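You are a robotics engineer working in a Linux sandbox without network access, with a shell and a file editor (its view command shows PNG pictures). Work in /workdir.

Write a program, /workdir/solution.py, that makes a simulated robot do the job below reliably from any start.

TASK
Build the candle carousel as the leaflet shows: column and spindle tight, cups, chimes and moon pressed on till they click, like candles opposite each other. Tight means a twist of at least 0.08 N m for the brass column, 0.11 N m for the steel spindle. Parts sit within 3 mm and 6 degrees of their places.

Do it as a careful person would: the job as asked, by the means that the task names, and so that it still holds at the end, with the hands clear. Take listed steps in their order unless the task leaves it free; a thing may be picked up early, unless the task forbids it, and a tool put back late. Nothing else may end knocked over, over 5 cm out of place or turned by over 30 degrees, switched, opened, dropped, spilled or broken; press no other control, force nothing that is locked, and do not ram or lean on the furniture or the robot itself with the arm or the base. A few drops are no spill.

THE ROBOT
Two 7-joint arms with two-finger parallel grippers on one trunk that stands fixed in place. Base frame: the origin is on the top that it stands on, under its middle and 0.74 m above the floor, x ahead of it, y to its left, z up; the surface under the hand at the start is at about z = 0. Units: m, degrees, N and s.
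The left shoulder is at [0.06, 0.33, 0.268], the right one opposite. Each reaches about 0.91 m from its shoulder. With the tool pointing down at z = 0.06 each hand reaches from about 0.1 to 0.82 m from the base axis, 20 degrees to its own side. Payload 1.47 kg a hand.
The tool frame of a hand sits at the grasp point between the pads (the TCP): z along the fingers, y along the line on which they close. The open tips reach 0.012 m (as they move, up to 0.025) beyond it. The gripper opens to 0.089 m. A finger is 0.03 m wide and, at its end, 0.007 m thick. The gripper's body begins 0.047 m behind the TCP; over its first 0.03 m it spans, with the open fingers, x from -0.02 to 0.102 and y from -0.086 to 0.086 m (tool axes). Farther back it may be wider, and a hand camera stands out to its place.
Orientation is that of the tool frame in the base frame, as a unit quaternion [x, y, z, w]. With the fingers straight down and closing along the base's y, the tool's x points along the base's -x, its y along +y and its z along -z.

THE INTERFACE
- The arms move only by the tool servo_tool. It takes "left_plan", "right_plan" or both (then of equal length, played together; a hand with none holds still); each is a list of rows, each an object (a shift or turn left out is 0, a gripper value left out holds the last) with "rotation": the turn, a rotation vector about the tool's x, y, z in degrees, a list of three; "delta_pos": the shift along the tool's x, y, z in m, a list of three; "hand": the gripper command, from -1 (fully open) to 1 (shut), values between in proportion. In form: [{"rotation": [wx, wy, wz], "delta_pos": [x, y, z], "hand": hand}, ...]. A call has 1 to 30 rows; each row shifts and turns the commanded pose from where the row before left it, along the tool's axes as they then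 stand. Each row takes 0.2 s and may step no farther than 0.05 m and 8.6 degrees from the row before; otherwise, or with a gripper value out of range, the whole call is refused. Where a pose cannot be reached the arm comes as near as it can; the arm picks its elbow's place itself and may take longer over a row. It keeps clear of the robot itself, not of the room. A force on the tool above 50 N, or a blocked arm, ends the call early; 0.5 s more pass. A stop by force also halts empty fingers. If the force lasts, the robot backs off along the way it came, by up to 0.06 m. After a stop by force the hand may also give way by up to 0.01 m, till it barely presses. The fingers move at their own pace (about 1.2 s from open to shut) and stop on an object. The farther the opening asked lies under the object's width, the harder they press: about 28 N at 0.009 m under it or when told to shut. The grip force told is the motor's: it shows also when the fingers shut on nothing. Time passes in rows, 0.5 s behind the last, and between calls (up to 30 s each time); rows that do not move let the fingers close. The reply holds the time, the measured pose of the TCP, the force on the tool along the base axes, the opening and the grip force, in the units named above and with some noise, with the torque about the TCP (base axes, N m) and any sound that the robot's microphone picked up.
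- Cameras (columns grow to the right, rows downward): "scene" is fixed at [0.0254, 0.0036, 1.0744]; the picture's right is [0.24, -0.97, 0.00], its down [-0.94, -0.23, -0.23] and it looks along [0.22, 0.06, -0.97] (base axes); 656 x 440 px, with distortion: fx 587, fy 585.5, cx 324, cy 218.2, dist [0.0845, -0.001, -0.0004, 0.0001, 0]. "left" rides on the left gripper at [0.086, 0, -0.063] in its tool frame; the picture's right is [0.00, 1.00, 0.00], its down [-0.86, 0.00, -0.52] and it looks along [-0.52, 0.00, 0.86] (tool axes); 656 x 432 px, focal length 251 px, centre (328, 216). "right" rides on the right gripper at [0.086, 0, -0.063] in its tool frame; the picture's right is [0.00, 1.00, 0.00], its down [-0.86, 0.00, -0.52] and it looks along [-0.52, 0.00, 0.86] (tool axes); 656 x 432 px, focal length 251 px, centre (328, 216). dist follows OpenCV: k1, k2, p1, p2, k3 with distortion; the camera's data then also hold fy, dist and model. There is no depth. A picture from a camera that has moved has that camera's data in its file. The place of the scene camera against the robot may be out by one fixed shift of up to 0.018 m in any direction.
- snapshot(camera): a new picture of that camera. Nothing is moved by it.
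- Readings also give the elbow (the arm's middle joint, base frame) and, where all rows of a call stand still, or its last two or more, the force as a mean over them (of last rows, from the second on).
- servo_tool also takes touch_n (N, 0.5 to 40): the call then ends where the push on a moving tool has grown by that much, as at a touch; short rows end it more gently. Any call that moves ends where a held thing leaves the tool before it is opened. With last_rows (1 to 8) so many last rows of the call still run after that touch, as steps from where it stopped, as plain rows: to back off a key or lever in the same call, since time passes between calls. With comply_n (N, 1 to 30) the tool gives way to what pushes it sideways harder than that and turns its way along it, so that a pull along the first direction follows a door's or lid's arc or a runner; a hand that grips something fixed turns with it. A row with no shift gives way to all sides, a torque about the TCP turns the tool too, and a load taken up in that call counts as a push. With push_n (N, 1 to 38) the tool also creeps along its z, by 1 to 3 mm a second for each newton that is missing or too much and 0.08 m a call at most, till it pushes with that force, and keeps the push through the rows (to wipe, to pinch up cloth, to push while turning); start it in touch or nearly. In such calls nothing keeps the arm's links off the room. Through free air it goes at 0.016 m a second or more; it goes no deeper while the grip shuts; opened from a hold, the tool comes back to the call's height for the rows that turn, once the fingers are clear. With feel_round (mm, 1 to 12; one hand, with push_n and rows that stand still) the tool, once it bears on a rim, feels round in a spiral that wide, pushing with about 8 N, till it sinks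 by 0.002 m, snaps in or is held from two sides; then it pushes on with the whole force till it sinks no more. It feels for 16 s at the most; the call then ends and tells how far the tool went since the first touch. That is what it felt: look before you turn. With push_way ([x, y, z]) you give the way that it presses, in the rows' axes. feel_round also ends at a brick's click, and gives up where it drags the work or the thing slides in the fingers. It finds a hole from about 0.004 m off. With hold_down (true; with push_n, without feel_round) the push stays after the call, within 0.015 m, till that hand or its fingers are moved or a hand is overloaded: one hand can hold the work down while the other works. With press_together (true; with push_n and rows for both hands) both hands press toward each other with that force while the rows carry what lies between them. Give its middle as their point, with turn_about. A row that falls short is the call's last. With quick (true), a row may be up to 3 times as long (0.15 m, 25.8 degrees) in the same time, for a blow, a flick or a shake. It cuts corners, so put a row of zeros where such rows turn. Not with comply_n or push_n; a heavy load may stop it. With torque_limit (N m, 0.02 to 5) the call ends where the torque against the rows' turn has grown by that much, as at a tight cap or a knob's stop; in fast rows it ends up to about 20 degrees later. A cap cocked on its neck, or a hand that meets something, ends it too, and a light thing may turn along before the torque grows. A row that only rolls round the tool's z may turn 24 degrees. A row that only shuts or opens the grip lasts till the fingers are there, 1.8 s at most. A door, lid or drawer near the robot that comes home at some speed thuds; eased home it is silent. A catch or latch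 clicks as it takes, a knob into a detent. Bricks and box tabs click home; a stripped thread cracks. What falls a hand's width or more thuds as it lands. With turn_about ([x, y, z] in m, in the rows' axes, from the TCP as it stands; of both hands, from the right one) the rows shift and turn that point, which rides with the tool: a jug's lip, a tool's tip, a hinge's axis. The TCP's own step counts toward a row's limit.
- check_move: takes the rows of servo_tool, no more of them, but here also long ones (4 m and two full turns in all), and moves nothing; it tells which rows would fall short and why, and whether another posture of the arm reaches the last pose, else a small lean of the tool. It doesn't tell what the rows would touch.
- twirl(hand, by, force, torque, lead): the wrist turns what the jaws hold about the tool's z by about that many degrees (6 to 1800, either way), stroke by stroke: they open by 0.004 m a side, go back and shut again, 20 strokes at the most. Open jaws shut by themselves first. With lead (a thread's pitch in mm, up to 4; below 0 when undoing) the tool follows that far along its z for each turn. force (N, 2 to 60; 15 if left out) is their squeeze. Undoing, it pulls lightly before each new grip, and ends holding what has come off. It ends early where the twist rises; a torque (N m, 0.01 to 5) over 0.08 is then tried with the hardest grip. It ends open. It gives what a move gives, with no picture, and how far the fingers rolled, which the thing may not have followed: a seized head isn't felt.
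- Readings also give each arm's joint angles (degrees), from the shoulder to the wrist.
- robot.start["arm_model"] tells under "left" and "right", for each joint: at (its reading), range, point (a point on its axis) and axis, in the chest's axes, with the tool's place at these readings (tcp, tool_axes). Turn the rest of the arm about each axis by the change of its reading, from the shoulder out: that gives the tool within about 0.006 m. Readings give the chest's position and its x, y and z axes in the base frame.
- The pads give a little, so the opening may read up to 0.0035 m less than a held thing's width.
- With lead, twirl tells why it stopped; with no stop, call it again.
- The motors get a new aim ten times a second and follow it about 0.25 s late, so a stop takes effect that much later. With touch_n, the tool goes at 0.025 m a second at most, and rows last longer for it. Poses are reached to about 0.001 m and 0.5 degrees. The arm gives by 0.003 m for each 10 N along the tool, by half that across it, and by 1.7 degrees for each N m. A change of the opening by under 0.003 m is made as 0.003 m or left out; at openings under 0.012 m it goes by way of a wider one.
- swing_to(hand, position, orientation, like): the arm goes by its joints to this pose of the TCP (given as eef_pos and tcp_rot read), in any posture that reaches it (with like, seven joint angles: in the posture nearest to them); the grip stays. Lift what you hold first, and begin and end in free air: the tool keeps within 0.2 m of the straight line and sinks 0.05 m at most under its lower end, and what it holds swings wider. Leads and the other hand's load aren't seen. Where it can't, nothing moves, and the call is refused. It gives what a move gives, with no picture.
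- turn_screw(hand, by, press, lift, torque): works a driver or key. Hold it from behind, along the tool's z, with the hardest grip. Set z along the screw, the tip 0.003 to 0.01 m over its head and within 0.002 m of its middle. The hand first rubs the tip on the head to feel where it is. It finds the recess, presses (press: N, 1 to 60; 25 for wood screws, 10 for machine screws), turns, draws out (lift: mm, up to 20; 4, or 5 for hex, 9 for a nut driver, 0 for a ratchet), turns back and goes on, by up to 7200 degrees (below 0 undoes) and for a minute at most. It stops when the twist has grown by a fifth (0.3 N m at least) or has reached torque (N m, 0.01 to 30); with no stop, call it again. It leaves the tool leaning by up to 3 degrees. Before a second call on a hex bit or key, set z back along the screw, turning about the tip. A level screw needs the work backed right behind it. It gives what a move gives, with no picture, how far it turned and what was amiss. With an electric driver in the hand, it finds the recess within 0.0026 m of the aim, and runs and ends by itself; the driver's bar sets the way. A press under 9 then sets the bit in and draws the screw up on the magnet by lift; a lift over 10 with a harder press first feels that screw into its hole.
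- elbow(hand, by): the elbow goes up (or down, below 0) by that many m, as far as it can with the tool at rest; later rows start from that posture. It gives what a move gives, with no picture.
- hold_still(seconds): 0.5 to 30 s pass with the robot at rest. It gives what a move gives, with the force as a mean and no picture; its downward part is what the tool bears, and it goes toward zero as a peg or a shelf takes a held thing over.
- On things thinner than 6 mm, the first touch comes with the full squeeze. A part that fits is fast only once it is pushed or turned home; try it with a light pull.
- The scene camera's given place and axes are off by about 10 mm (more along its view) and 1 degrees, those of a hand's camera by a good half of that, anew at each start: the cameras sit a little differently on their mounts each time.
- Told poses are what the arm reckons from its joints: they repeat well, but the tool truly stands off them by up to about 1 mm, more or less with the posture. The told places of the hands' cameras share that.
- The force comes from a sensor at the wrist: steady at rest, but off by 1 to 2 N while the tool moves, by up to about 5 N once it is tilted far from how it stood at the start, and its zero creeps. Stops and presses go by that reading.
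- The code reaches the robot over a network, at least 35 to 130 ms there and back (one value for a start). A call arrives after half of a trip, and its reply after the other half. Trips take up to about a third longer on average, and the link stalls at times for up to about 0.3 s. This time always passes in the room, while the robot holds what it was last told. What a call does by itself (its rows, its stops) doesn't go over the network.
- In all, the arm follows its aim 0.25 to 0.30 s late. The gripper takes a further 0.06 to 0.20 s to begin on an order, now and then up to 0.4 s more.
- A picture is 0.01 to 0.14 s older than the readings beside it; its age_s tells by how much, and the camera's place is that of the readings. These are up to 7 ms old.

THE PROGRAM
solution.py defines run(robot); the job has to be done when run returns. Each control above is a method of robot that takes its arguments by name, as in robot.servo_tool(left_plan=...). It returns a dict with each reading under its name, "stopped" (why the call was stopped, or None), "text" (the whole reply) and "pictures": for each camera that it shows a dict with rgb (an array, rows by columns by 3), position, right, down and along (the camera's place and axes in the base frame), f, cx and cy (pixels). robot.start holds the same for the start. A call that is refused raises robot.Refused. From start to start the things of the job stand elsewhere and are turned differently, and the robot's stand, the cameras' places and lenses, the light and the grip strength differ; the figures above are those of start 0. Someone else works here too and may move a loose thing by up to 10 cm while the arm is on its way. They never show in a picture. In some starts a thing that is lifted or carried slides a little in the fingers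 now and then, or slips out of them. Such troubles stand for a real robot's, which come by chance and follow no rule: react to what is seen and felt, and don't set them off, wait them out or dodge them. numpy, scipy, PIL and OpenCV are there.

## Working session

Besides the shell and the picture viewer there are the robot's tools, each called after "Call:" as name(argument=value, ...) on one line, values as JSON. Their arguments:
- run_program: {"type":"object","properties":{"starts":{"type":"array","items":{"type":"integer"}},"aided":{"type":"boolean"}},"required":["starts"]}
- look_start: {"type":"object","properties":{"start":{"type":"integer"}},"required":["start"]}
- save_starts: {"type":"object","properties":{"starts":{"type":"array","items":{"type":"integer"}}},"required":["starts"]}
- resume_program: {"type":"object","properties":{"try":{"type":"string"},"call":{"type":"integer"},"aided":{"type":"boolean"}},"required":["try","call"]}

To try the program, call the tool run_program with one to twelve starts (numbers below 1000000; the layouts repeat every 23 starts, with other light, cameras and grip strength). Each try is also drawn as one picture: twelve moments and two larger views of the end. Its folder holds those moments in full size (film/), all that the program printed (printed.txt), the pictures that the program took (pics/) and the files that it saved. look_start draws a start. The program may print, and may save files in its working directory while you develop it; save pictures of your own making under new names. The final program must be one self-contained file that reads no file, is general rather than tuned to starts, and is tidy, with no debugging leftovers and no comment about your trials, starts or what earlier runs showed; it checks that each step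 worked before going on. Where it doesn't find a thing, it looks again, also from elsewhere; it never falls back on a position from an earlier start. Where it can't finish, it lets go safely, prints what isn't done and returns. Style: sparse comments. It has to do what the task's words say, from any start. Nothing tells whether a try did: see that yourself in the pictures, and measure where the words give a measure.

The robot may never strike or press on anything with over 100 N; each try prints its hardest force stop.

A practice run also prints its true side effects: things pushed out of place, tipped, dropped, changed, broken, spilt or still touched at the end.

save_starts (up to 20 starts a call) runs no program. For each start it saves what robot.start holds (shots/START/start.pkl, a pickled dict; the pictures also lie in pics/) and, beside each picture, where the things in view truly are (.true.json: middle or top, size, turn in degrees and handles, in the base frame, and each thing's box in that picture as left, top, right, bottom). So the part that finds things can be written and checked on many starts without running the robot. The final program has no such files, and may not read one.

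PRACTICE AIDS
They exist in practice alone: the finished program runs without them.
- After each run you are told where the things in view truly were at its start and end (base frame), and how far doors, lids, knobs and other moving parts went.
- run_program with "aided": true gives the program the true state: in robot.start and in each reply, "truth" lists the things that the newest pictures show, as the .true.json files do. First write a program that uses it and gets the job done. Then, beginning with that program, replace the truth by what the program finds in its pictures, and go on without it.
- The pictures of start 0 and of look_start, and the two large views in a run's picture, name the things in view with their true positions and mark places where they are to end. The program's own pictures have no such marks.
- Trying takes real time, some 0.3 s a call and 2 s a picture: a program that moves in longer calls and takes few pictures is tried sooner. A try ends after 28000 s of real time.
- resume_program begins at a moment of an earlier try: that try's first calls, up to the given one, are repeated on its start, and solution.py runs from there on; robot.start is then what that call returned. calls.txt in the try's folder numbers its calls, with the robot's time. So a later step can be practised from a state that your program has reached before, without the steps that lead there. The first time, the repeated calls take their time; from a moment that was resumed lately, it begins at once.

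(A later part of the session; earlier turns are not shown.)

```bash
cd /workdir && cat dev/src/l_cell.py
```

```text
# ---------------------------------------------------------------- the job

# Where each hand looks to survey its side of the table: x, the distance to its side, and the heading toward the middle.
SURVEY = [(0.32, 0.04, 20), (0.3, 0.04, 110), (0.33, 0.24, 80), (0.3, 0.27, 0), (0.45, 0.27, 0), (0.4, 0.25, -60),
          (0.24, 0.2, 170), (0.11, 0.16, 160), (0.15, 0.44, 170)]
FIRM = 0.165  # N m, safely over the twist that either thread needs
PECKS = np.vstack([circle(0.55 * MM, 0, n=5)[[0, 2, 4, 1, 3]], circle(MM, 0, n=7)[[1, 4, 0, 3, 6, 2, 5]]])


class Cell(Scene):
    def __init__(self, robot):
        super().__init__()
        self.robot, self.clicked, self.failures, self.rng = robot, False, 0, np.random.default_rng(0)
        self.last_seen, self.flaws = None, []
        self.hands = {name: Hand(self, name, robot.start["arm_model"][name]) for name in HANDS}
        for hand in self.hands.values():
            hand.read(robot.start)

    def call(self, name, **arguments):
        reply = getattr(self.robot, name)(**arguments)
        self.clicked |= any(sound in str(reply.get("heard")) for sound in ("snap", "click"))
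        if "left_eef_pos" in reply:
            for hand in self.hands.values():
                hand.read(reply)
        for hand in self.hands.values():
            if hand.held and (hand.opening < hand.grasp.width / 2 or "left the tool" in str(reply["stopped"])):
                part, hand.held, hand.aim = hand.held, None, hand.T
                self.parts.remove(part)
                self.last_seen = part.middle() * (1, 1, 0)
                raise Trouble(f"the {part.kind} slipped out of the fingers")
        return reply

    def luck(self):
        """After failures, choices are varied."""
        return self.rng.random() * min(self.failures, 3) * 0.4

    def nearest(self, point):
        return sorted(self.hands.values(), key=lambda hand: norm(hand.arm.shoulder - point))

    # ------------------------------------------------------------ looking

    def look(self, hand, points, distance, heading=None, leans=(0, 20), unlike=(), subjects=()):
        if heading is None:
            heading = yaw_of(hand.T @ inv(DOWN)) + 100 * self.luck()
        options = viewpoints(hand, np.atleast_2d(points), distance, heading, leans, unlike, subjects)
        for number, (T, way) in enumerate(itertools.islice(options, 7)):
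            if hand.travel(way, 12 if number < 5 else 60):
                if apart(T, hand.T)[0] > 0.003:
                    hand.line(T)
                return hand.snap()
        return None

    def look_round(self, points, distance, count, subjects=(), leans=(0, 20, 40)):
        """Views of the points from several sides."""
        middle, views = np.atleast_2d(points).mean(0), []
        for hand in self.nearest(middle):
            if hand.held or len(views) == count:
                continue
            hand.other.park(middle)
            while len(views) < count:
                view = self.look(hand, points, distance, None, leans, [v.eye() for v in views], subjects)
                if not view:
                    break
                views.append(view)
        return views

    def scan(self, hand, looks, distance, turned=0):
        hand.other.park()
        hand.jaws(WIDE)
        for x, aside, heading in looks:
            if aside * hand.side < self.wall.T[1, 3]:
                if view := self.look(hand, (x, aside * hand.side, 0.02), distance, turned - heading * hand.side, (0,)):
                    yield view

    def survey(self):
        left, right = self.hands.values()
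        views = [hand.snap() for hand in (left, right)]
        for hand, view in zip((left, right), views):
            hand.calibrate(view)
        self.locate_wall(views)
        for turned in (0, 40, -40):
            views = list(self.scan(right, SURVEY, 0.27, turned))
            for view in self.scan(left, SURVEY, 0.27, turned):
                views.append(view)
                self.locate_wall(views[-4:])
            if self.locate_fixtures(views):
                self.locate_wall(views)
                return self.search(views)
        raise Trouble("the base and the boards weren't found")

    def inspect(self, part):
        """Measures a loose part anew from close by, or forgets it if it isn't there; gives it and the views."""
        views = self.look_round(part.skin(24), 0.12 + part.shape.radius, 2, [part])
        self.parts.remove(part)
        self.last_seen = part.middle()
        searches = [self.searching(views, material) for material in KINDS[part.kind][0].split()]
        best = max((self.judge(search, part.kind, part.shape, part.T) for search in searches), key=merit_of)
        for number, search in enumerate(searches * 3):
            if views and (best.merit < 0.55 or number == 0 and (best.merit < 0.7 or tilt_of(best.T) > 8)):
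                best = self.match(search, [part.kind], part.middle(), best)
        if best.merit < 0.45 or self.taken(best.skin()):
            return None, views
        self.parts.append(best)
        return best, views

    def search(self, views=(), kind=None):
        """Looks for missing parts in the views and round the last place; for the kind also all over, ever closer."""
        def more_views():
            yield views
            if self.last_seen is not None:
                yield self.look_round(self.last_seen * (1, 1, 0) + 0.03 * EZ, 0.26, 4)
            first = self.last_seen if self.last_seen is not None else -EY
            for distance, looks in ((0.24, [(x, y, 50 + heading) for x, y, heading in SURVEY]),
                                    (0.19, [(x, y, heading) for y in (0.08, 0.24, 0.4) for x in (0.1, 0.27, 0.44)
                                            for heading in (0, 120)])):
                for hand in self.nearest(first):
                    if kind and not self.loose(kind):
                        yield list(self.scan(hand, looks, distance, 100 * self.luck()))

        batches = more_views()
        while self.missing() and (batch := next(batches, None)) is not None:
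            known = list(self.parts)
            if batch:
                self.identify(batch)
            for part in [part for part in self.parts if part not in known and part.merit < 0.68]:
                self.inspect(part)
        self.last_seen = None

    def check_carousel(self, views):
        """Measures the carousel anew, and looks for it if it isn't where it was."""
        base, before = self.base, self.base.T
        base.T = upright(before[:3, 3] * (1, 1, 0), yaw_of(before))
        cups = [Body(cup.shape, base.T @ cup.seat, base) for cup in self.fitted("cup")]
        fit([(view, body) for view in views for body in (base, *cups)], {base: doubt((2, 2, 0.02), (0.03, 0.03, 1))},
            self.solids(*self.fitted("cup")), (4, 3, 2, 1.5))
        merit, weight = rating(views, base, self.solids())
        if merit < 0.45 and weight > 0.2:
            base.T = before
            return False
        self.settle()
        return True

    def find_carousel(self):
        """Looks for the carousel round its last place, of which the hands keep well clear meanwhile."""
        before, ratings = self.base.T, {}
        self.clutter = [Body(Solid([rod(190, 0, self.top() / MM, n=12)], 30), before)]
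        try:
            views = self.look_round(self.base.middle(), 0.33 + self.top() / 2, 3, self.parts)
        finally:
            self.clutter = []
        if self.check_carousel(views):
            return
        found = self.locate_base(views).T
        for yaw in sorted(range(0, 360, 90), key=lambda yaw: apart(found @ turn(EZ, yaw), before)[1]):
            self.base.T = found @ turn(EZ, yaw)
            self.settle()
            ratings[yaw] = sum(rating(views, part, self.solids(), 2)[0] for part in self.carousel()) - 0.05 * len(ratings)
        self.base.T = found @ turn(EZ, max(ratings, key=ratings.get))
        if not self.check_carousel(views):
            self.base.T = before
            self.settle()
            raise Trouble("the carousel wasn't found")

    def host_doubt(self, host):
        if host.kind == "hub":
            return doubt((0.8, 0.8, 0.6), (2.5, 2.5, 6), shift(*HUB_PIVOT))
        return host.doubt((0.9, 0.9, 0.6), 0.2, 2 if host.kind == "bar" else 0.4)

    def face(self, part, views):
        """Finds how the hub or the bar is turned, which may be far from how it was; vanes tell the hub's sockets apart."""
        riders = [rider for rider in self.parts if rider.host is part]
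        others, widest = self.solids(part, *riders), 12 if part.kind == "bar" else 36

        def carried(yaw):
            return [Part(rider.kind, part.T @ turn(EZ, yaw) @ rider.seat) for rider in riders]

        def outline(yaw):
            turned = Body(part.shape, part.T @ turn(EZ, yaw))
            return np.mean([view.likeness(turned, others + carried(yaw)) for view in views]) - abs(yaw) / 1400

        def evidence(yaw):
            vanes = carried(yaw)
            fit([(view, vane) for view in views for vane in vanes], {vane: doubt(0.5, 1.5) for vane in vanes},
                [*others, part], (4, 2.5, 1.5), 140)
            merits, weights = np.transpose([rating(views, vane, [*others, part, *vanes]) for vane in vanes])
            return (merits - 0.42) @ np.minimum(1, weights) - 0.3 * bool(yaw) / (1 + self.failures)

        part.T = part.T @ turn(EZ, max(range(-widest, widest + 1, 4), key=outline))
        self.see_host(part, views)
        if part.kind == "hub" and riders:
            part.T = part.T @ turn(EZ, max(range(0, 360, 72), key=evidence))
            self.keep_turn(part)
        for rider in riders:
            rider.T = part.T @ rider.seat

    def follow_slide(self, hand, views):
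        """Takes over where the held part is seen, if views from two sides show that it has slid between the pads."""
        part, pads = hand.held, frame(hand.grasp.T[:3, :3], hand.grasp.centre)
        others = self.solids(part)

        def refined(T):
            seen, errors = Part(part.kind, T), view_doubts(views[1:], 1.2)
            fit([(view, seen) for view in views], {seen: hand.grasp.doubt(1.5, 2.5), **errors}, others)
            seen.merit = min(rating([view], seen, others)[0] for view in views) / 2 + rating(views, seen, others)[0] / 2
            seen.merit -= np.dot(apart(part.T @ pads, seen.T @ pads), (5, 0.004))
            for error in errors:
                error.T = np.eye(4)
            return seen

        if sum(rating([view], part, others)[1] > 0.45 for view in views) < 2 or (still := refined(part.T)).merit > 0.65:
            return
        slides = itertools.product(np.arange(-9, 10, 3) * MM, np.arange(-6, 13, 3) * MM, range(-30, 31, 6))
        tries = [part.T @ pads @ shift(x, 0, z) @ turn(EY, a) @ inv(pads) for x, z, a in slides]
        tries.sort(key=lambda T: -rating(views, Body(part.shape, T), others, 2.5)[0])
        best = max(map(refined, tries[:6]), key=merit_of)
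        if best.merit > max(0.42, still.merit + 0.08):
            part.T, hand.grip = best.T, inv(hand.tool) @ best.T

    def measure(self, hand, views, host, earlier):
        """Measures how the part sits in the hand, and where its host is, in the frame of the first view."""
        part = hand.held
        doubts = {part: hand.grasp.doubt(1.5, 3 if part.shape.turned else 1.3), host: self.host_doubt(host),
                  **view_doubts(views[1:], 1.5), **view_doubts(earlier, 0.3)}
        fit([(view, part) for view in views] + [(view, host) for view in (*views, *earlier)], doubts, self.solids())
        hand.grip = inv(hand.tool) @ part.T
        self.keep_turn(host)
        return rating(views, part, self.solids())[0]

    def see_host(self, host, views):
        fit([(view, host) for view in views], {host: self.host_doubt(host), **view_doubts(views[1:], 1.2)}, self.solids())
        self.keep_turn(host)

    # ------------------------------------------------------------ fetching

    def choose(self, kind):
        """A loose part of the kind, freshly seen."""
        for _ in range(4):
            if not self.loose(kind):
                self.search((), kind)
            if not self.loose(kind):
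                break
            handiest = min(self.loose(kind), key=lambda p: abs(p.T[1, 3]) - (15 < tilt_of(p.T) < 45) + self.luck())
            part, views = self.inspect(handiest)
            if part:
                return part, views
            self.search(views)
        self.misses.clear()
        raise Trouble(f"no {kind} was found")

    def approach(self, hand, part, grasp, run_in):
        """Goes the last stretch to the grasp, feeling its way, and closes."""
        goal = part.T @ grasp.T
        hand.line(goal @ shift(0, 0, -min(run_in, 0.025)), step=0.015)
        hand.backing = run_in
        if hand.line(goal, step=0.005, touch_n=6):
            if apart(goal, hand.tool)[0] > 0.003:
                raise Trouble(f"the fingers met something on their way to the {part.kind}")
            hand.move(-0.0006 * goal[:3, 2])
        hand.close_on(part, grasp)

    def pick(self, hand, part, views, grasp, way, run_in):
        hand.withdraw()
        hand.jaws(grasp.wide)
        hand.follow(way)
        hand.line(part.T @ grasp.T @ shift(0, 0, -run_in))
        view, before = hand.snap(), part.middle()
        fit([(v, part) for v in (view, *views)], {part: part.doubt(1.5, 2, 3), **view_doubts(views, 0.6)},
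            self.solids(), (4, 3, 2, 1.5))
        merit, weight = rating([view], part, self.solids())
        if norm(part.middle() - before) > 0.004 or merit < 0.35 and weight > 0.3:
            raise Trouble(f"the {part.kind} isn't where it was")
        pivot = None if part.shape is shape_of(part.kind) else apply(part.T, (0, 0, 0.012 - part.T[2, 3]))
        load = Body(part.shape, grasp.grip)
        self.approach(hand, part, grasp, run_in)
        if Space(hand).sweep([moved(hand.T, 0.004 * EZ), moved(hand.T, 0.15 * EZ)], hand.opening, load) > 0:
            hand.backing = 0.0
        hand.lift(0.003 if hand.backing and pivot is None else 0.017, pivot)
        hand.withdraw()

    def hand_over(self, giver):
        taker, part = giver.other, giver.held
        taker.park()
        plan = cheapest(meetings(giver, part, giver.grasp, giver.grip, fitting_costs(taker, part)), 3)
        if not plan:
            raise Trouble(f"the {part.kind} can't be handed over")
        _, hold, tool, way = plan
        giver.follow(way)
        giver.line(tool)
        views = [giver.snap()]
        goal = part.T @ hold.T
        taker.jaws(hold.wide)
        taker.follow(Space(taker).way([goal @ shift(0, 0, -0.05), goal], hold.wide, margin=0.001))
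        seen = Part(part.kind, part.T)
        for run_in in (0.05, 0.022):
            taker.line(seen.T @ hold.T @ shift(0, 0, -run_in))
            taker.backing = 0.05 - run_in
            views.append(taker.snap())
            if len(views) == 2:
                self.follow_slide(giver, views)
                seen.T = part.T
            fit([(view, seen) for view in views], {seen: seen.doubt(1.5, 2, 2), **view_doubts(views[:1], 1.2)},
                self.solids(part), (5, 4, 3, 2, 1.5))
        if rating(views, seen, self.solids(part))[0] < 0.35:
            raise Trouble(f"the {part.kind} isn't in the hand as it was")
        self.approach(taker, seen, hold, 0.022)
        giver.let_go()
        giver.backing, taker.backing = 0.05, 0.0
        self.parts[self.parts.index(part)] = seen
        giver.withdraw()
        return taker

    def fetch(self, kind):
        """Brings a part of the kind into a hand that can fit it, and gives that hand."""
        part, views = self.choose(kind)

        def direct(hand):
            fitting = fitting_costs(hand, part)
            for cost, hold, *rest in picks(hand, part, holds_of(kind), lambda hold: fitting(hold) < np.inf):
                yield cost + fitting(hold), hold, *rest

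        def indirect(hand):
            def usable(grasp):
                return grasp.fits(part.shape) and any(takeovers(kind, grasp, grasp.grip, fitting))

            fitting = fitting_costs(hand.other, part)
            for cost, grasp, *rest in itertools.islice(picks(hand, part, pinches_of(part), usable), 6):
                if meeting := next(meetings(hand, part, grasp, grasp.grip, fitting), None):
                    yield cost + meeting[0], grasp, *rest

        def anyhow(hand):
            return picks(hand, part, pinches_of(part, range(-42, 43, 14)), lambda grasp: grasp.fits(part.shape),
                         lambda grasp: 3 * (righting(part, grasp, grasp.grip) is None))

        def dragging(hand):
            return drags(hand, part)

        hands = [hand for hand in self.nearest(part.middle()) if norm(hand.arm.shoulder - part.middle()) < 0.85]
        for (options, tries), hand in itertools.product(((direct, 6), (indirect, 3), (anyhow, 6), (dragging, 3)), hands):
            hand.other.park(part.middle())
            if plan := cheapest(options(hand), tries):
                if options is dragging:
                    self.drag(hand, part, plan[1])
                    raise Trouble(f"the {kind} had to be drawn into the open")
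                self.pick(hand, part, views, *plan[1:])
                if options is anyhow:
                    raise Trouble(f"the {kind} has to be laid down anew")
                return hand if options is direct else self.hand_over(hand)
        raise Trouble(f"the {kind} lies where it can't be grasped")

    def drag(self, hand, part, way):
        start, over, tool, end = way.poses[1:5]
        by = end[:3, 3] - tool[:3, 3]
        hand.withdraw()
        hand.jaws(0)
        hand.follow(way)
        hand.line(start, step=0.02)
        hand.line(over, step=0.01, rest=2)
        hand.backing = apart(start, over)[0]
        room = lowest(hand.gripper().shape, tool) - self.floor(part.middle())
        if hand.line(moved(tool, -room * EZ), step=0.0015, touch_n=4):
            stroke = [hand.aim] * 4 + steps(hand.aim, moved(hand.aim, by), 0.003, 8)
            hand.servo(stroke, push_n=3, push_way=(-tool[2, :3]).tolist())
            part.T, hand.aim = moved(part.T, by), hand.T
        hand.move(0.008 * EZ)
        hand.withdraw()

    def set_down(self, hand):
        """Lays what the hand holds on an open spot: upright if it can, and else turned round."""
        space, load, part = Space(hand), hand.load(), hand.held
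        attitude = righting(part, hand.grasp, hand.grip)
        if attitude is None:
            attitude = turn(EZ, self.rng.uniform(-120, 120)) @ frame(hand.T[:3, :3])
            attitude = between(aligning(attitude[:3, 2], -EZ) @ attitude, attitude, 30 / max(30, angle(attitude[:3, 2], -EZ)))
        spots = np.array([(x, y * hand.side, 0) for x in np.arange(0.2, 0.47, 0.02) for y in np.arange(0.04, 0.4, 0.02)])
        spots[:, 2] = self.floor(spots)
        best = spots[np.argsort(-self.openness(spots, part))[:12]]
        for spot, yaw in itertools.product(best, (0, 90, -90, 180)):
            T = turn(EZ, yaw) @ attitude
            bottom = min(lowest(load.shape, T @ load.T), lowest(hand.gripper().shape, T))
            T = moved(T, spot + (0.006 - bottom) * EZ - apply(T, load.middle()) * (1, 1, 0))
            if (way := space.way([T], hand.grasp.wide, load)) and hand.travel(way):
                if hand.line(T, step=0.005, rest=2, touch_n=5) and hand.T[2, 3] > T[2, 3] + 0.02:
                    continue
                hand.move(-0.03 * EZ, step=0.002, touch_n=3)
                hand.let_go()
                hand.backing = 0.03
                return hand.withdraw()
        raise Trouble(f"there is no place to lay the {part.kind} down")

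    # ------------------------------------------------------------ fitting

    def hover(self, hand, host, seat):
        """The tool's pose in which the part hangs just over its seat."""
        return moved(host.T @ seat @ inv(hand.grip), (JOINTS[hand.held.kind].clear + 6) * MM * EZ)

    def bring(self, hand):
        """Carries the part over a seat, and gives the host, the seat and a view of them from higher up."""
        part = hand.held
        for _ in range(4):
            hand.other.park()
            plan = cheapest(seatings(hand, part, hand.grasp, hand.grip), 5)
            if not plan:
                raise Trouble(f"the {part.kind} can't be fitted in this grip")
            _, host, seat, way = plan
            hand.follow(way)
            view = hand.snap()
            view.screens.append(Body(part.shape, part.T))
            if not self.check_carousel([view]):
                self.find_carousel()
                continue
            if part.kind != "vane":
                self.see_host(host, [view])
            if alike(way.poses[1], hover := self.hover(hand, host, seat)):
                hand.line(moved(hover, 0.01 * EZ), step=0.025)
                if hand.line(hover, step=0.003, touch_n=5):
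                    hand.move(0.006 * EZ)
                return host, seat, view
            self.settle()
        raise Trouble("the carousel doesn't stand still")

    def insert(self, hand, host, seat, offsets):
        """Lowers the part at each of the offsets until it is home, or on its thread; tells whether it is."""
        joint, goal = JOINTS[hand.held.kind], host.T @ seat @ inv(hand.grip)
        up, left = (host.T @ seat)[:3, 2], joint.clear * MM
        for offset in offsets:
            T = moved(goal, offset)
            hand.line(moved(T, (left + 0.003) * up), step=0.005, rest=2)
            hand.zero, self.clicked = hand.force, False
            if not hand.line(moved(T, -0.004 * up), step=0.0015, touch_n=4):
                break
            left = (hand.tool[:3, 3] - goal[:3, 3]) @ up
            if not joint.torque and (joint.click or MM < left < joint.mouth * MM):
                hand.shove(T, 10)
                left = (hand.tool[:3, 3] - goal[:3, 3]) @ up
            if left < joint.mouth * MM and joint.click:
                hand.shove(T, 40)
                if self.clicked or hand.tug():
                    return True
                raise Trouble(f"the {hand.held.kind} didn't click")
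            if self.clicked or left < (joint.mouth if joint.torque else 1.8) * MM:
                return True
            hand.move(0.003 * up, step=0.003)
        hand.line(self.hover(hand, host, seat), step=0.005)
        return False

    def bites(self, hand, axis):
        """Gives the part its first turn without letting go, and tries with a light pull whether its thread holds."""
        def spin(degrees, lead=0.0):
            turns = np.linspace(0, degrees, int(abs(degrees) / 8.4) + 2)[1:]
            hand.servo([shift(*axis, -lead * a / 360) @ turn(EZ, -a) @ shift(*-axis) @ hand.aim for a in turns])

        hand.other.park()
        hand.move(0.0008 * EZ, rest=2)
        back = hand.free_roll(-1)
        spin(back)
        hand.move(-0.0008 * EZ)
        stroke = hand.free_roll(1)
        spin(stroke, 0.0008)
        if hand.tug():
            return True
        hand.move(0.012 * EZ, step=0.005)
        spin(-stroke - back)
        return False

    def screw(self, hand, part, axis):
        """Turns the part home stroke by stroke, until the wrist feels well over the twist that is asked for."""
        grasp, needed, idle, greatest = hand.grasp, JOINTS[part.kind].torque, [], []
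        self.flaws.append(f"the {part.kind} may not be tight")
        hand.line(moved(pointing(yaw_of(hand.T @ inv(DOWN))), (*axis, hand.tool[2, 3])), step=0.004)
        for _ in range(24):
            hand.roll(hand.free_roll(-1), rest=2)
            idle.append(hand.moment[2])
            hand.jaws(0)
            if abs(hand.opening - grasp.width) > 0.003:
                hand.jaws(grasp.wide)
                break
            hand.roll(hand.free_roll(1) - 20, 0.0008, rest=2, torque_limit=0.09)
            twists = [hand.moment[2] - np.median(idle[-7:])]
            while len(twists) < 14 and max(twists) < FIRM and (len(twists) < 3 or max(twists[-3:]) > 0.045):
                hand.roll(3, rest=2)
                twists.append(hand.moment[2] - np.median(idle[-7:]))
            hand.jaws(grasp.wide)
            idle.append(hand.moment[2])
            if np.median(twists[-3:]) > 0.06:
                greatest.append(max(twists))
                if max(greatest) > FIRM or len(greatest) == 3:
                    break
        if max(greatest, default=0) > needed + 0.025:
            self.flaws.pop()

    def sits(self, part, views):
        """Whether the views show a part in its seat."""
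        seen, host = Part(part.kind, part.T), Part(part.host.kind, part.host.T)
        others = self.solids(part, part.host)
        fit([(view, body) for view in views for body in (seen, host)],
            {seen: seen.doubt(2.5, 3, 4), host: self.host_doubt(host), **view_doubts(views[1:], 1.2)}, others, (5, 3, 2, 1.5))
        miss = inv(part.seat) @ inv(host.T) @ seen.T
        merit = rating(views, seen, [*others, host])[0]
        if merit < 0.4 or norm(miss[:3, 3]) > 0.0025 or tilt_of(miss) > 6 or part.kind == "bar" and abs(yaw_of(miss)) > 4:
            return False
        part.T = part.host.T @ inv(host.T) @ seen.T
        self.keep_turn(part)
        self.settle()
        return True

    def align(self, hand):
        """Tries the part on a seat, watched by the other hand, until it is in; gives the host and the seat."""
        part, watcher, joint, eyes = hand.held, hand.other, JOINTS[hand.held.kind], []
        host, seat, high = self.bring(hand)
        grip = hand.grip
        for offsets in PECKS.reshape(-1, 2, 3):
            planned = self.hover(hand, host, seat)
            mouth = apply(host.T @ seat, lathe((0.006, joint.clear * MM), (0.006, joint.clear * MM + 0.012), n=6))
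            unlike = [apply(hand.T, hand.camera[:3, 3]), *eyes[-1:]]
            watched = self.look(watcher, mouth, 0.17, -90 * watcher.side, (40, 25, 55, 70), unlike, [part, host])
            hand.grip = grip = hand.grip if watched else grip
            views = [hand.snap()] + [watched] * bool(watched)
            eyes += [view.eye() for view in views[1:]]
            self.follow_slide(hand, views)
            if watched and host.kind == "hub":
                self.face(host, [watched])
            if self.measure(hand, views, host, [high]) < 0.3:
                raise Trouble(f"the {part.kind} isn't in the hand as it was")
            if not alike(planned, self.hover(hand, host, seat)):
                self.settle()
                host, seat, high = self.bring(hand)
            elif self.insert(hand, host, seat, [(0, 0, 0), *offsets]):
                if not joint.torque or self.bites(hand, (host.T @ seat)[:2, 3]):
                    return host, seat
        raise Trouble(f"the {part.kind} didn't go in")

    def place(self, hand):
        part, watcher, screwed = hand.held, hand.other, JOINTS[hand.held.kind].torque
        host, seat = self.align(hand)
        axis = (host.T @ seat)[:2, 3]
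        hand.let_go()
        self.attach(part, host, seat)
        if screwed:
            self.screw(hand, part, axis)
        hand.move(0.02 * EZ, step=0.008)
        watched = watcher.snap()
        watcher.park()
        hand.withdraw()
        if not self.sits(part, [hand.snap(), watched]):
            self.recheck(part)

    def recheck(self, part):
        """Takes a closer look at a part that should be in its seat; if it isn't, it counts as loose again."""
        views = self.look_round(part.skin(24), 0.19, 3, [part], (30, 10, 45))
        self.check_carousel(views)
        for hub in self.fitted("hub"):
            self.face(hub, views)
        if not self.sits(part, views):
            self.detach(part)
            raise Trouble(f"the {part.kind} isn't in its seat")

    def review(self):
        """Looks the whole carousel over."""
        views = self.look_round(self.base.middle() + 0.08 * EZ, 0.32, 3, self.carousel(), (20, 40, 0))
        if not self.check_carousel(views):
            self.find_carousel()
        for kind in ("bar", "hub"):
            self.face(*self.fitted(kind), views)
        if abs((yaw_of(self.fitted("bar")[0].seat) + 45) % 90 - 45) > 5.5:
            self.flaws.append("the bar isn't midway between the cups")
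        for part in [part for part in self.parts if part.host]:
            merit, weight = rating(views, part, self.solids(), 2)
            if merit < 0.35 and weight > 0.4:
                self.recheck(part)

    def recover(self):
        for hand in self.hands.values():
            if not hand.held:
                hand.park()
        for hand in self.hands.values():
            if hand.held:
                hand.withdraw()
                self.set_down(hand)
                hand.park()

    def advance(self):
        """Does the next step; tells whether there was none left."""
        if self.failures:
            self.recover()
        if not self.base:
            self.survey()
        elif self.failures:
            self.search()
        for kind in self.unfitted()[:1]:
            self.place(self.fetch(kind))
            return False
        self.review()
        return True

    def build(self):
        for _ in range(90):
            try:
                if self.advance():
                    return
                self.failures = 0
            except (Trouble, self.robot.Refused) as trouble:
                print(f"Trouble: {trouble}.")
                self.failures += 1
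                if self.failures > 12:
                    return


def run(robot):
    cell = Cell(robot)
    cell.build()
    try:
        cell.recover()
    except (Trouble, robot.Refused) as trouble:
        cell.flaws.append(f"the hands aren't clear, as {trouble}")
    undone = [f"a {kind} isn't fitted" for kind in cell.unfitted()] + cell.flaws
    print(f"Not done: {'; '.join(undone)}." if undone else "The carousel is built.")
```

Call:
run_program(starts=[47,51,45,48], aided=true)

```text
start 47: the program ran to its end; ended at 1720 s after 1121 calls; force stops 0; side effects: none; picture: runs/034_start47/film.png
truly, at the start (base frame, m): carousel base middle [0.294, 0.037, 0.013], turned 124.0 degrees; purple spell candle middle [0.249, 0.358, 0.054], turned -88.0 degrees; white spell candle middle [0.319, 0.36, 0.054], turned -88.0 degrees; purple spell candle middle [0.388, 0.363, 0.054], turned -88.0 degrees; white spell candle middle [0.458, 0.365, 0.054], turned -88.0 degrees; bell bar middle [0.16, -0.207, 0.01], turned -54.0 degrees; rotor hub middle [0.425, -0.169, 0.035], turned -96.0 degrees; rotor vane middle [0.196, -0.358, 0.014], turned -48.0 degrees; rotor vane middle [0.302, -0.323, 0.02], turned -90.0 degrees; rotor vane middle [0.36, -0.323, 0.02], turned -90.0 degrees; rotor vane middle [0.465, -0.387, 0.01], turned 167.0 degrees; rotor vane middle [0.477, -0.229, 0.018], turned 180.0 degrees; candle cup middle [0.251, 0.283, 0.032], turned -88.0 degrees; candle cup middle [0.321, 0.285, 0.032], turned -88.0 degrees; candle cup middle [0.391, 0.288, 0.032], turned -88.0 degrees; candle cup middle [0.461, 0.29, 0.032], turned -88.0 degrees
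truly, at the end (base frame, m): carousel base middle [0.294, 0.037, 0.013], turned 124.0 degrees; purple spell candle middle [0.35, 0.026, 0.077], turned -61.0 degrees; white spell candle middle [0.283, -0.02, 0.077], turned -158.0 degrees; purple spell candle middle [0.237, 0.048, 0.077], turned -11.0 degrees; white spell candle middle [0.306, 0.094, 0.077], turned 177.0 degrees; bell bar middle [0.294, 0.037, 0.099], turned -57.0 degrees; rotor hub middle [0.294, 0.037, 0.175], turned -92.0 degrees; rotor vane middle [0.336, 0.004, 0.175], turned -38.0 degrees; rotor vane middle [0.276, -0.013, 0.176], turned -110.0 degrees; rotor vane middle [0.339, 0.066, 0.177], turned 34.0 degrees; rotor vane middle [0.28, 0.088, 0.179], turned 106.0 degrees; rotor vane middle [0.241, 0.039, 0.179], turned 178.0 degrees; candle cup middle [0.237, 0.049, 0.028], turned -110.0 degrees; candle cup middle [0.282, -0.02, 0.028], turned 180.0 degrees; candle cup middle [0.305, 0.094, 0.028], turned 5.0 degrees; candle cup middle [0.351, 0.026, 0.028], turned -1.0 degrees
Trouble: the chime isn't where it was.
Trouble: the vane has to be laid down anew.
Trouble: the vane slipped out of the fingers.
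Trouble: the vane has to be laid down anew.
The carousel is built.
end: unfitted 0 calls 1112 t 1720 wall 2649 cpu 115

start 51: the program ran to its end; ended at 1614 s after 1057 calls; force stops 0; side effects: none; picture: runs/034_start51/film.png
truly, at the start (base frame, m): carousel base middle [0.351, -0.058, 0.013], turned -169.0 degrees; purple spell candle middle [0.255, 0.266, 0.054], turned -90.0 degrees; white spell candle middle [0.325, 0.266, 0.054], turned -90.0 degrees; purple spell candle middle [0.395, 0.266, 0.054], turned -90.0 degrees; white spell candle middle [0.465, 0.266, 0.054], turned -90.0 degrees; bell bar middle [0.196, -0.278, 0.009], turned 86.0 degrees; rotor hub middle [0.411, -0.341, 0.035], turned 169.0 degrees; rotor vane middle [0.302, -0.423, 0.02], turned -90.0 degrees; rotor vane middle [0.36, -0.423, 0.02], turned -90.0 degrees; rotor vane middle [0.418, -0.423, 0.02], turned -90.0 degrees; rotor vane middle [0.437, -0.241, 0.014], turned -159.0 degrees; candle cup middle [0.255, 0.191, 0.032], turned -90.0 degrees; candle cup middle [0.325, 0.191, 0.032], turned -90.0 degrees; candle cup middle [0.395, 0.191, 0.032], turned -90.0 degrees; candle cup middle [0.465, 0.191, 0.032], turned -90.0 degrees; brass column middle [0.43, 0.111, 0.058], turned -90.0 degrees
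truly, at the end (base frame, m): carousel base middle [0.351, -0.058, 0.013], turned -169.0 degrees; purple spell candle middle [0.303, -0.026, 0.077], turned 172.0 degrees; white spell candle middle [0.383, -0.01, 0.077], turned -8.0 degrees; purple spell candle middle [0.399, -0.09, 0.077], turned -46.0 degrees; white spell candle middle [0.319, -0.106, 0.077], turned -152.0 degrees; bell bar middle [0.351, -0.058, 0.099], turned -78.0 degrees; rotor hub middle [0.351, -0.058, 0.175], turned -170.0 degrees; rotor vane middle [0.341, -0.006, 0.178], turned 101.0 degrees; rotor vane middle [0.298, -0.051, 0.178], turned 172.0 degrees; rotor vane middle [0.389, -0.095, 0.177], turned -44.0 degrees; rotor vane middle [0.398, -0.032, 0.177], turned 29.0 degrees; rotor vane middle [0.328, -0.106, 0.177], turned -116.0 degrees; candle cup middle [0.383, -0.01, 0.028], turned -1.0 degrees; candle cup middle [0.318, -0.106, 0.028], turned -151.0 degrees; candle cup middle [0.302, -0.026, 0.028], turned 171.0 degrees; candle cup middle [0.399, -0.09, 0.028], turned -137.0 degrees
The carousel is built.
end: unfitted 0 calls 1055 t 1614 wall 2529 cpu 87

start 45: the program ran to its end; ended at 1561 s after 1016 calls; force stops 0; side effects: none; picture: runs/034_start45/film.png
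truly, at the start (base frame, m): carousel base middle [0.329, 0.044, 0.013], turned 178.0 degrees; purple spell candle middle [0.255, 0.366, 0.054], turned -90.0 degrees; white spell candle middle [0.325, 0.366, 0.054], turned -90.0 degrees; purple spell candle middle [0.395, 0.366, 0.054], turned -90.0 degrees; white spell candle middle [0.465, 0.366, 0.054], turned -90.0 degrees; bell bar middle [0.194, -0.137, 0.021], turned 132.0 degrees; rotor hub middle [0.452, -0.146, 0.035], turned 123.0 degrees; rotor vane middle [0.221, -0.297, 0.014], turned -50.0 degrees; rotor vane middle [0.302, -0.323, 0.02], turned -90.0 degrees; rotor vane middle [0.36, -0.323, 0.02], turned -90.0 degrees; rotor vane middle [0.418, -0.323, 0.02], turned -90.0 degrees; rotor vane middle [0.476, -0.323, 0.02], turned -90.0 degrees; candle cup middle [0.255, 0.291, 0.032], turned -90.0 degrees; candle cup middle [0.325, 0.291, 0.032], turned -90.0 degrees; candle cup middle [0.395, 0.291, 0.032], turned -90.0 degrees; candle cup middle [0.465, 0.291, 0.032], turned -90.0 degrees
truly, at the end (base frame, m): carousel base middle [0.328, 0.044, 0.013], turned 178.0 degrees; purple spell candle middle [0.285, 0.004, 0.077], turned 150.0 degrees; white spell candle middle [0.368, 0.001, 0.077], turned -162.0 degrees; purple spell candle middle [0.371, 0.084, 0.077], turned 1.0 degrees; white spell candle middle [0.289, 0.086, 0.077], turned -128.0 degrees; bell bar middle [0.328, 0.044, 0.099], turned 178.0 degrees; rotor hub middle [0.328, 0.044, 0.175], turned 135.0 degrees; rotor vane middle [0.366, 0.081, 0.177], turned 45.0 degrees; rotor vane middle [0.304, 0.091, 0.178], turned 117.0 degrees; rotor vane middle [0.376, 0.019, 0.177], turned -27.0 degrees; rotor vane middle [0.276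, 0.035, 0.177], turned -171.0 degrees; rotor vane middle [0.32, -0.009, 0.177], turned -99.0 degrees; candle cup middle [0.371, 0.083, 0.028], turned 78.0 degrees; candle cup middle [0.368, 0.001, 0.028], turned -18.0 degrees; candle cup middle [0.286, 0.004, 0.028], turned 158.0 degrees; candle cup middle [0.289, 0.086, 0.028], turned -146.0 degrees
Trouble: the right hand fell short of its aim.
The carousel is built.
end: unfitted 0 calls 1003 t 1561 wall 2386 cpu 99

start 48: the program ran to its end; ended at 1567 s after 1050 calls; force stops 0; side effects: none; picture: runs/034_start48/film.png
truly, at the start (base frame, m): carousel base middle [0.335, -0.08, 0.013], turned 13.0 degrees; white spell candle middle [0.314, 0.285, 0.054], turned -87.0 degrees; purple spell candle middle [0.384, 0.288, 0.054], turned -87.0 degrees; white spell candle middle [0.454, 0.292, 0.054], turned -87.0 degrees; bell bar middle [0.197, -0.24, 0.01], turned 64.0 degrees; rotor hub middle [0.402, -0.253, 0.035], turned 66.0 degrees; rotor vane middle [0.102, -0.488, 0.01], turned -114.0 degrees; rotor vane middle [0.302, -0.423, 0.02], turned -90.0 degrees; rotor vane middle [0.36, -0.423, 0.02], turned -90.0 degrees; rotor vane middle [0.418, -0.423, 0.02], turned -90.0 degrees; rotor vane middle [0.476, -0.423, 0.02], turned -90.0 degrees; candle cup middle [0.248, 0.207, 0.032], turned -87.0 degrees; candle cup middle [0.318, 0.21, 0.032], turned -87.0 degrees; candle cup middle [0.388, 0.214, 0.032], turned -87.0 degrees; candle cup middle [0.458, 0.217, 0.032], turned -87.0 degrees; brass column middle [0.427, 0.135, 0.058], turned -87.0 degrees
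truly, at the end (base frame, m): carousel base middle [0.335, -0.081, 0.013], turned 13.0 degrees; purple spell candle middle [0.385, -0.111, 0.077], turned -55.0 degrees; white spell candle middle [0.305, -0.13, 0.077], turned -163.0 degrees; purple spell candle middle [0.286, -0.05, 0.077], turned 70.0 degrees; white spell candle middle [0.366, -0.032, 0.077], turned -108.0 degrees; bell bar middle [0.335, -0.08, 0.099], turned 105.0 degrees; rotor hub middle [0.335, -0.081, 0.175], turned 68.0 degrees; rotor vane middle [0.307, -0.036, 0.178], turned 122.0 degrees; rotor vane middle [0.332, -0.134, 0.177], turned -94.0 degrees; rotor vane middle [0.369, -0.04, 0.177], turned 50.0 degrees; rotor vane middle [0.385, -0.1, 0.176], turned -22.0 degrees; rotor vane middle [0.284, -0.094, 0.178], turned -166.0 degrees; candle cup middle [0.304, -0.13, 0.028], turned -168.0 degrees; candle cup middle [0.366, -0.031, 0.028], turned 11.0 degrees; candle cup middle [0.286, -0.05, 0.028], turned 160.0 degrees; candle cup middle [0.384, -0.111, 0.028], turned 2.0 degrees
Trouble: the moon slipped out of the fingers.
The carousel is built.
end: unfitted 0 calls 1036 t 1566 wall 2466 cpu 86
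```

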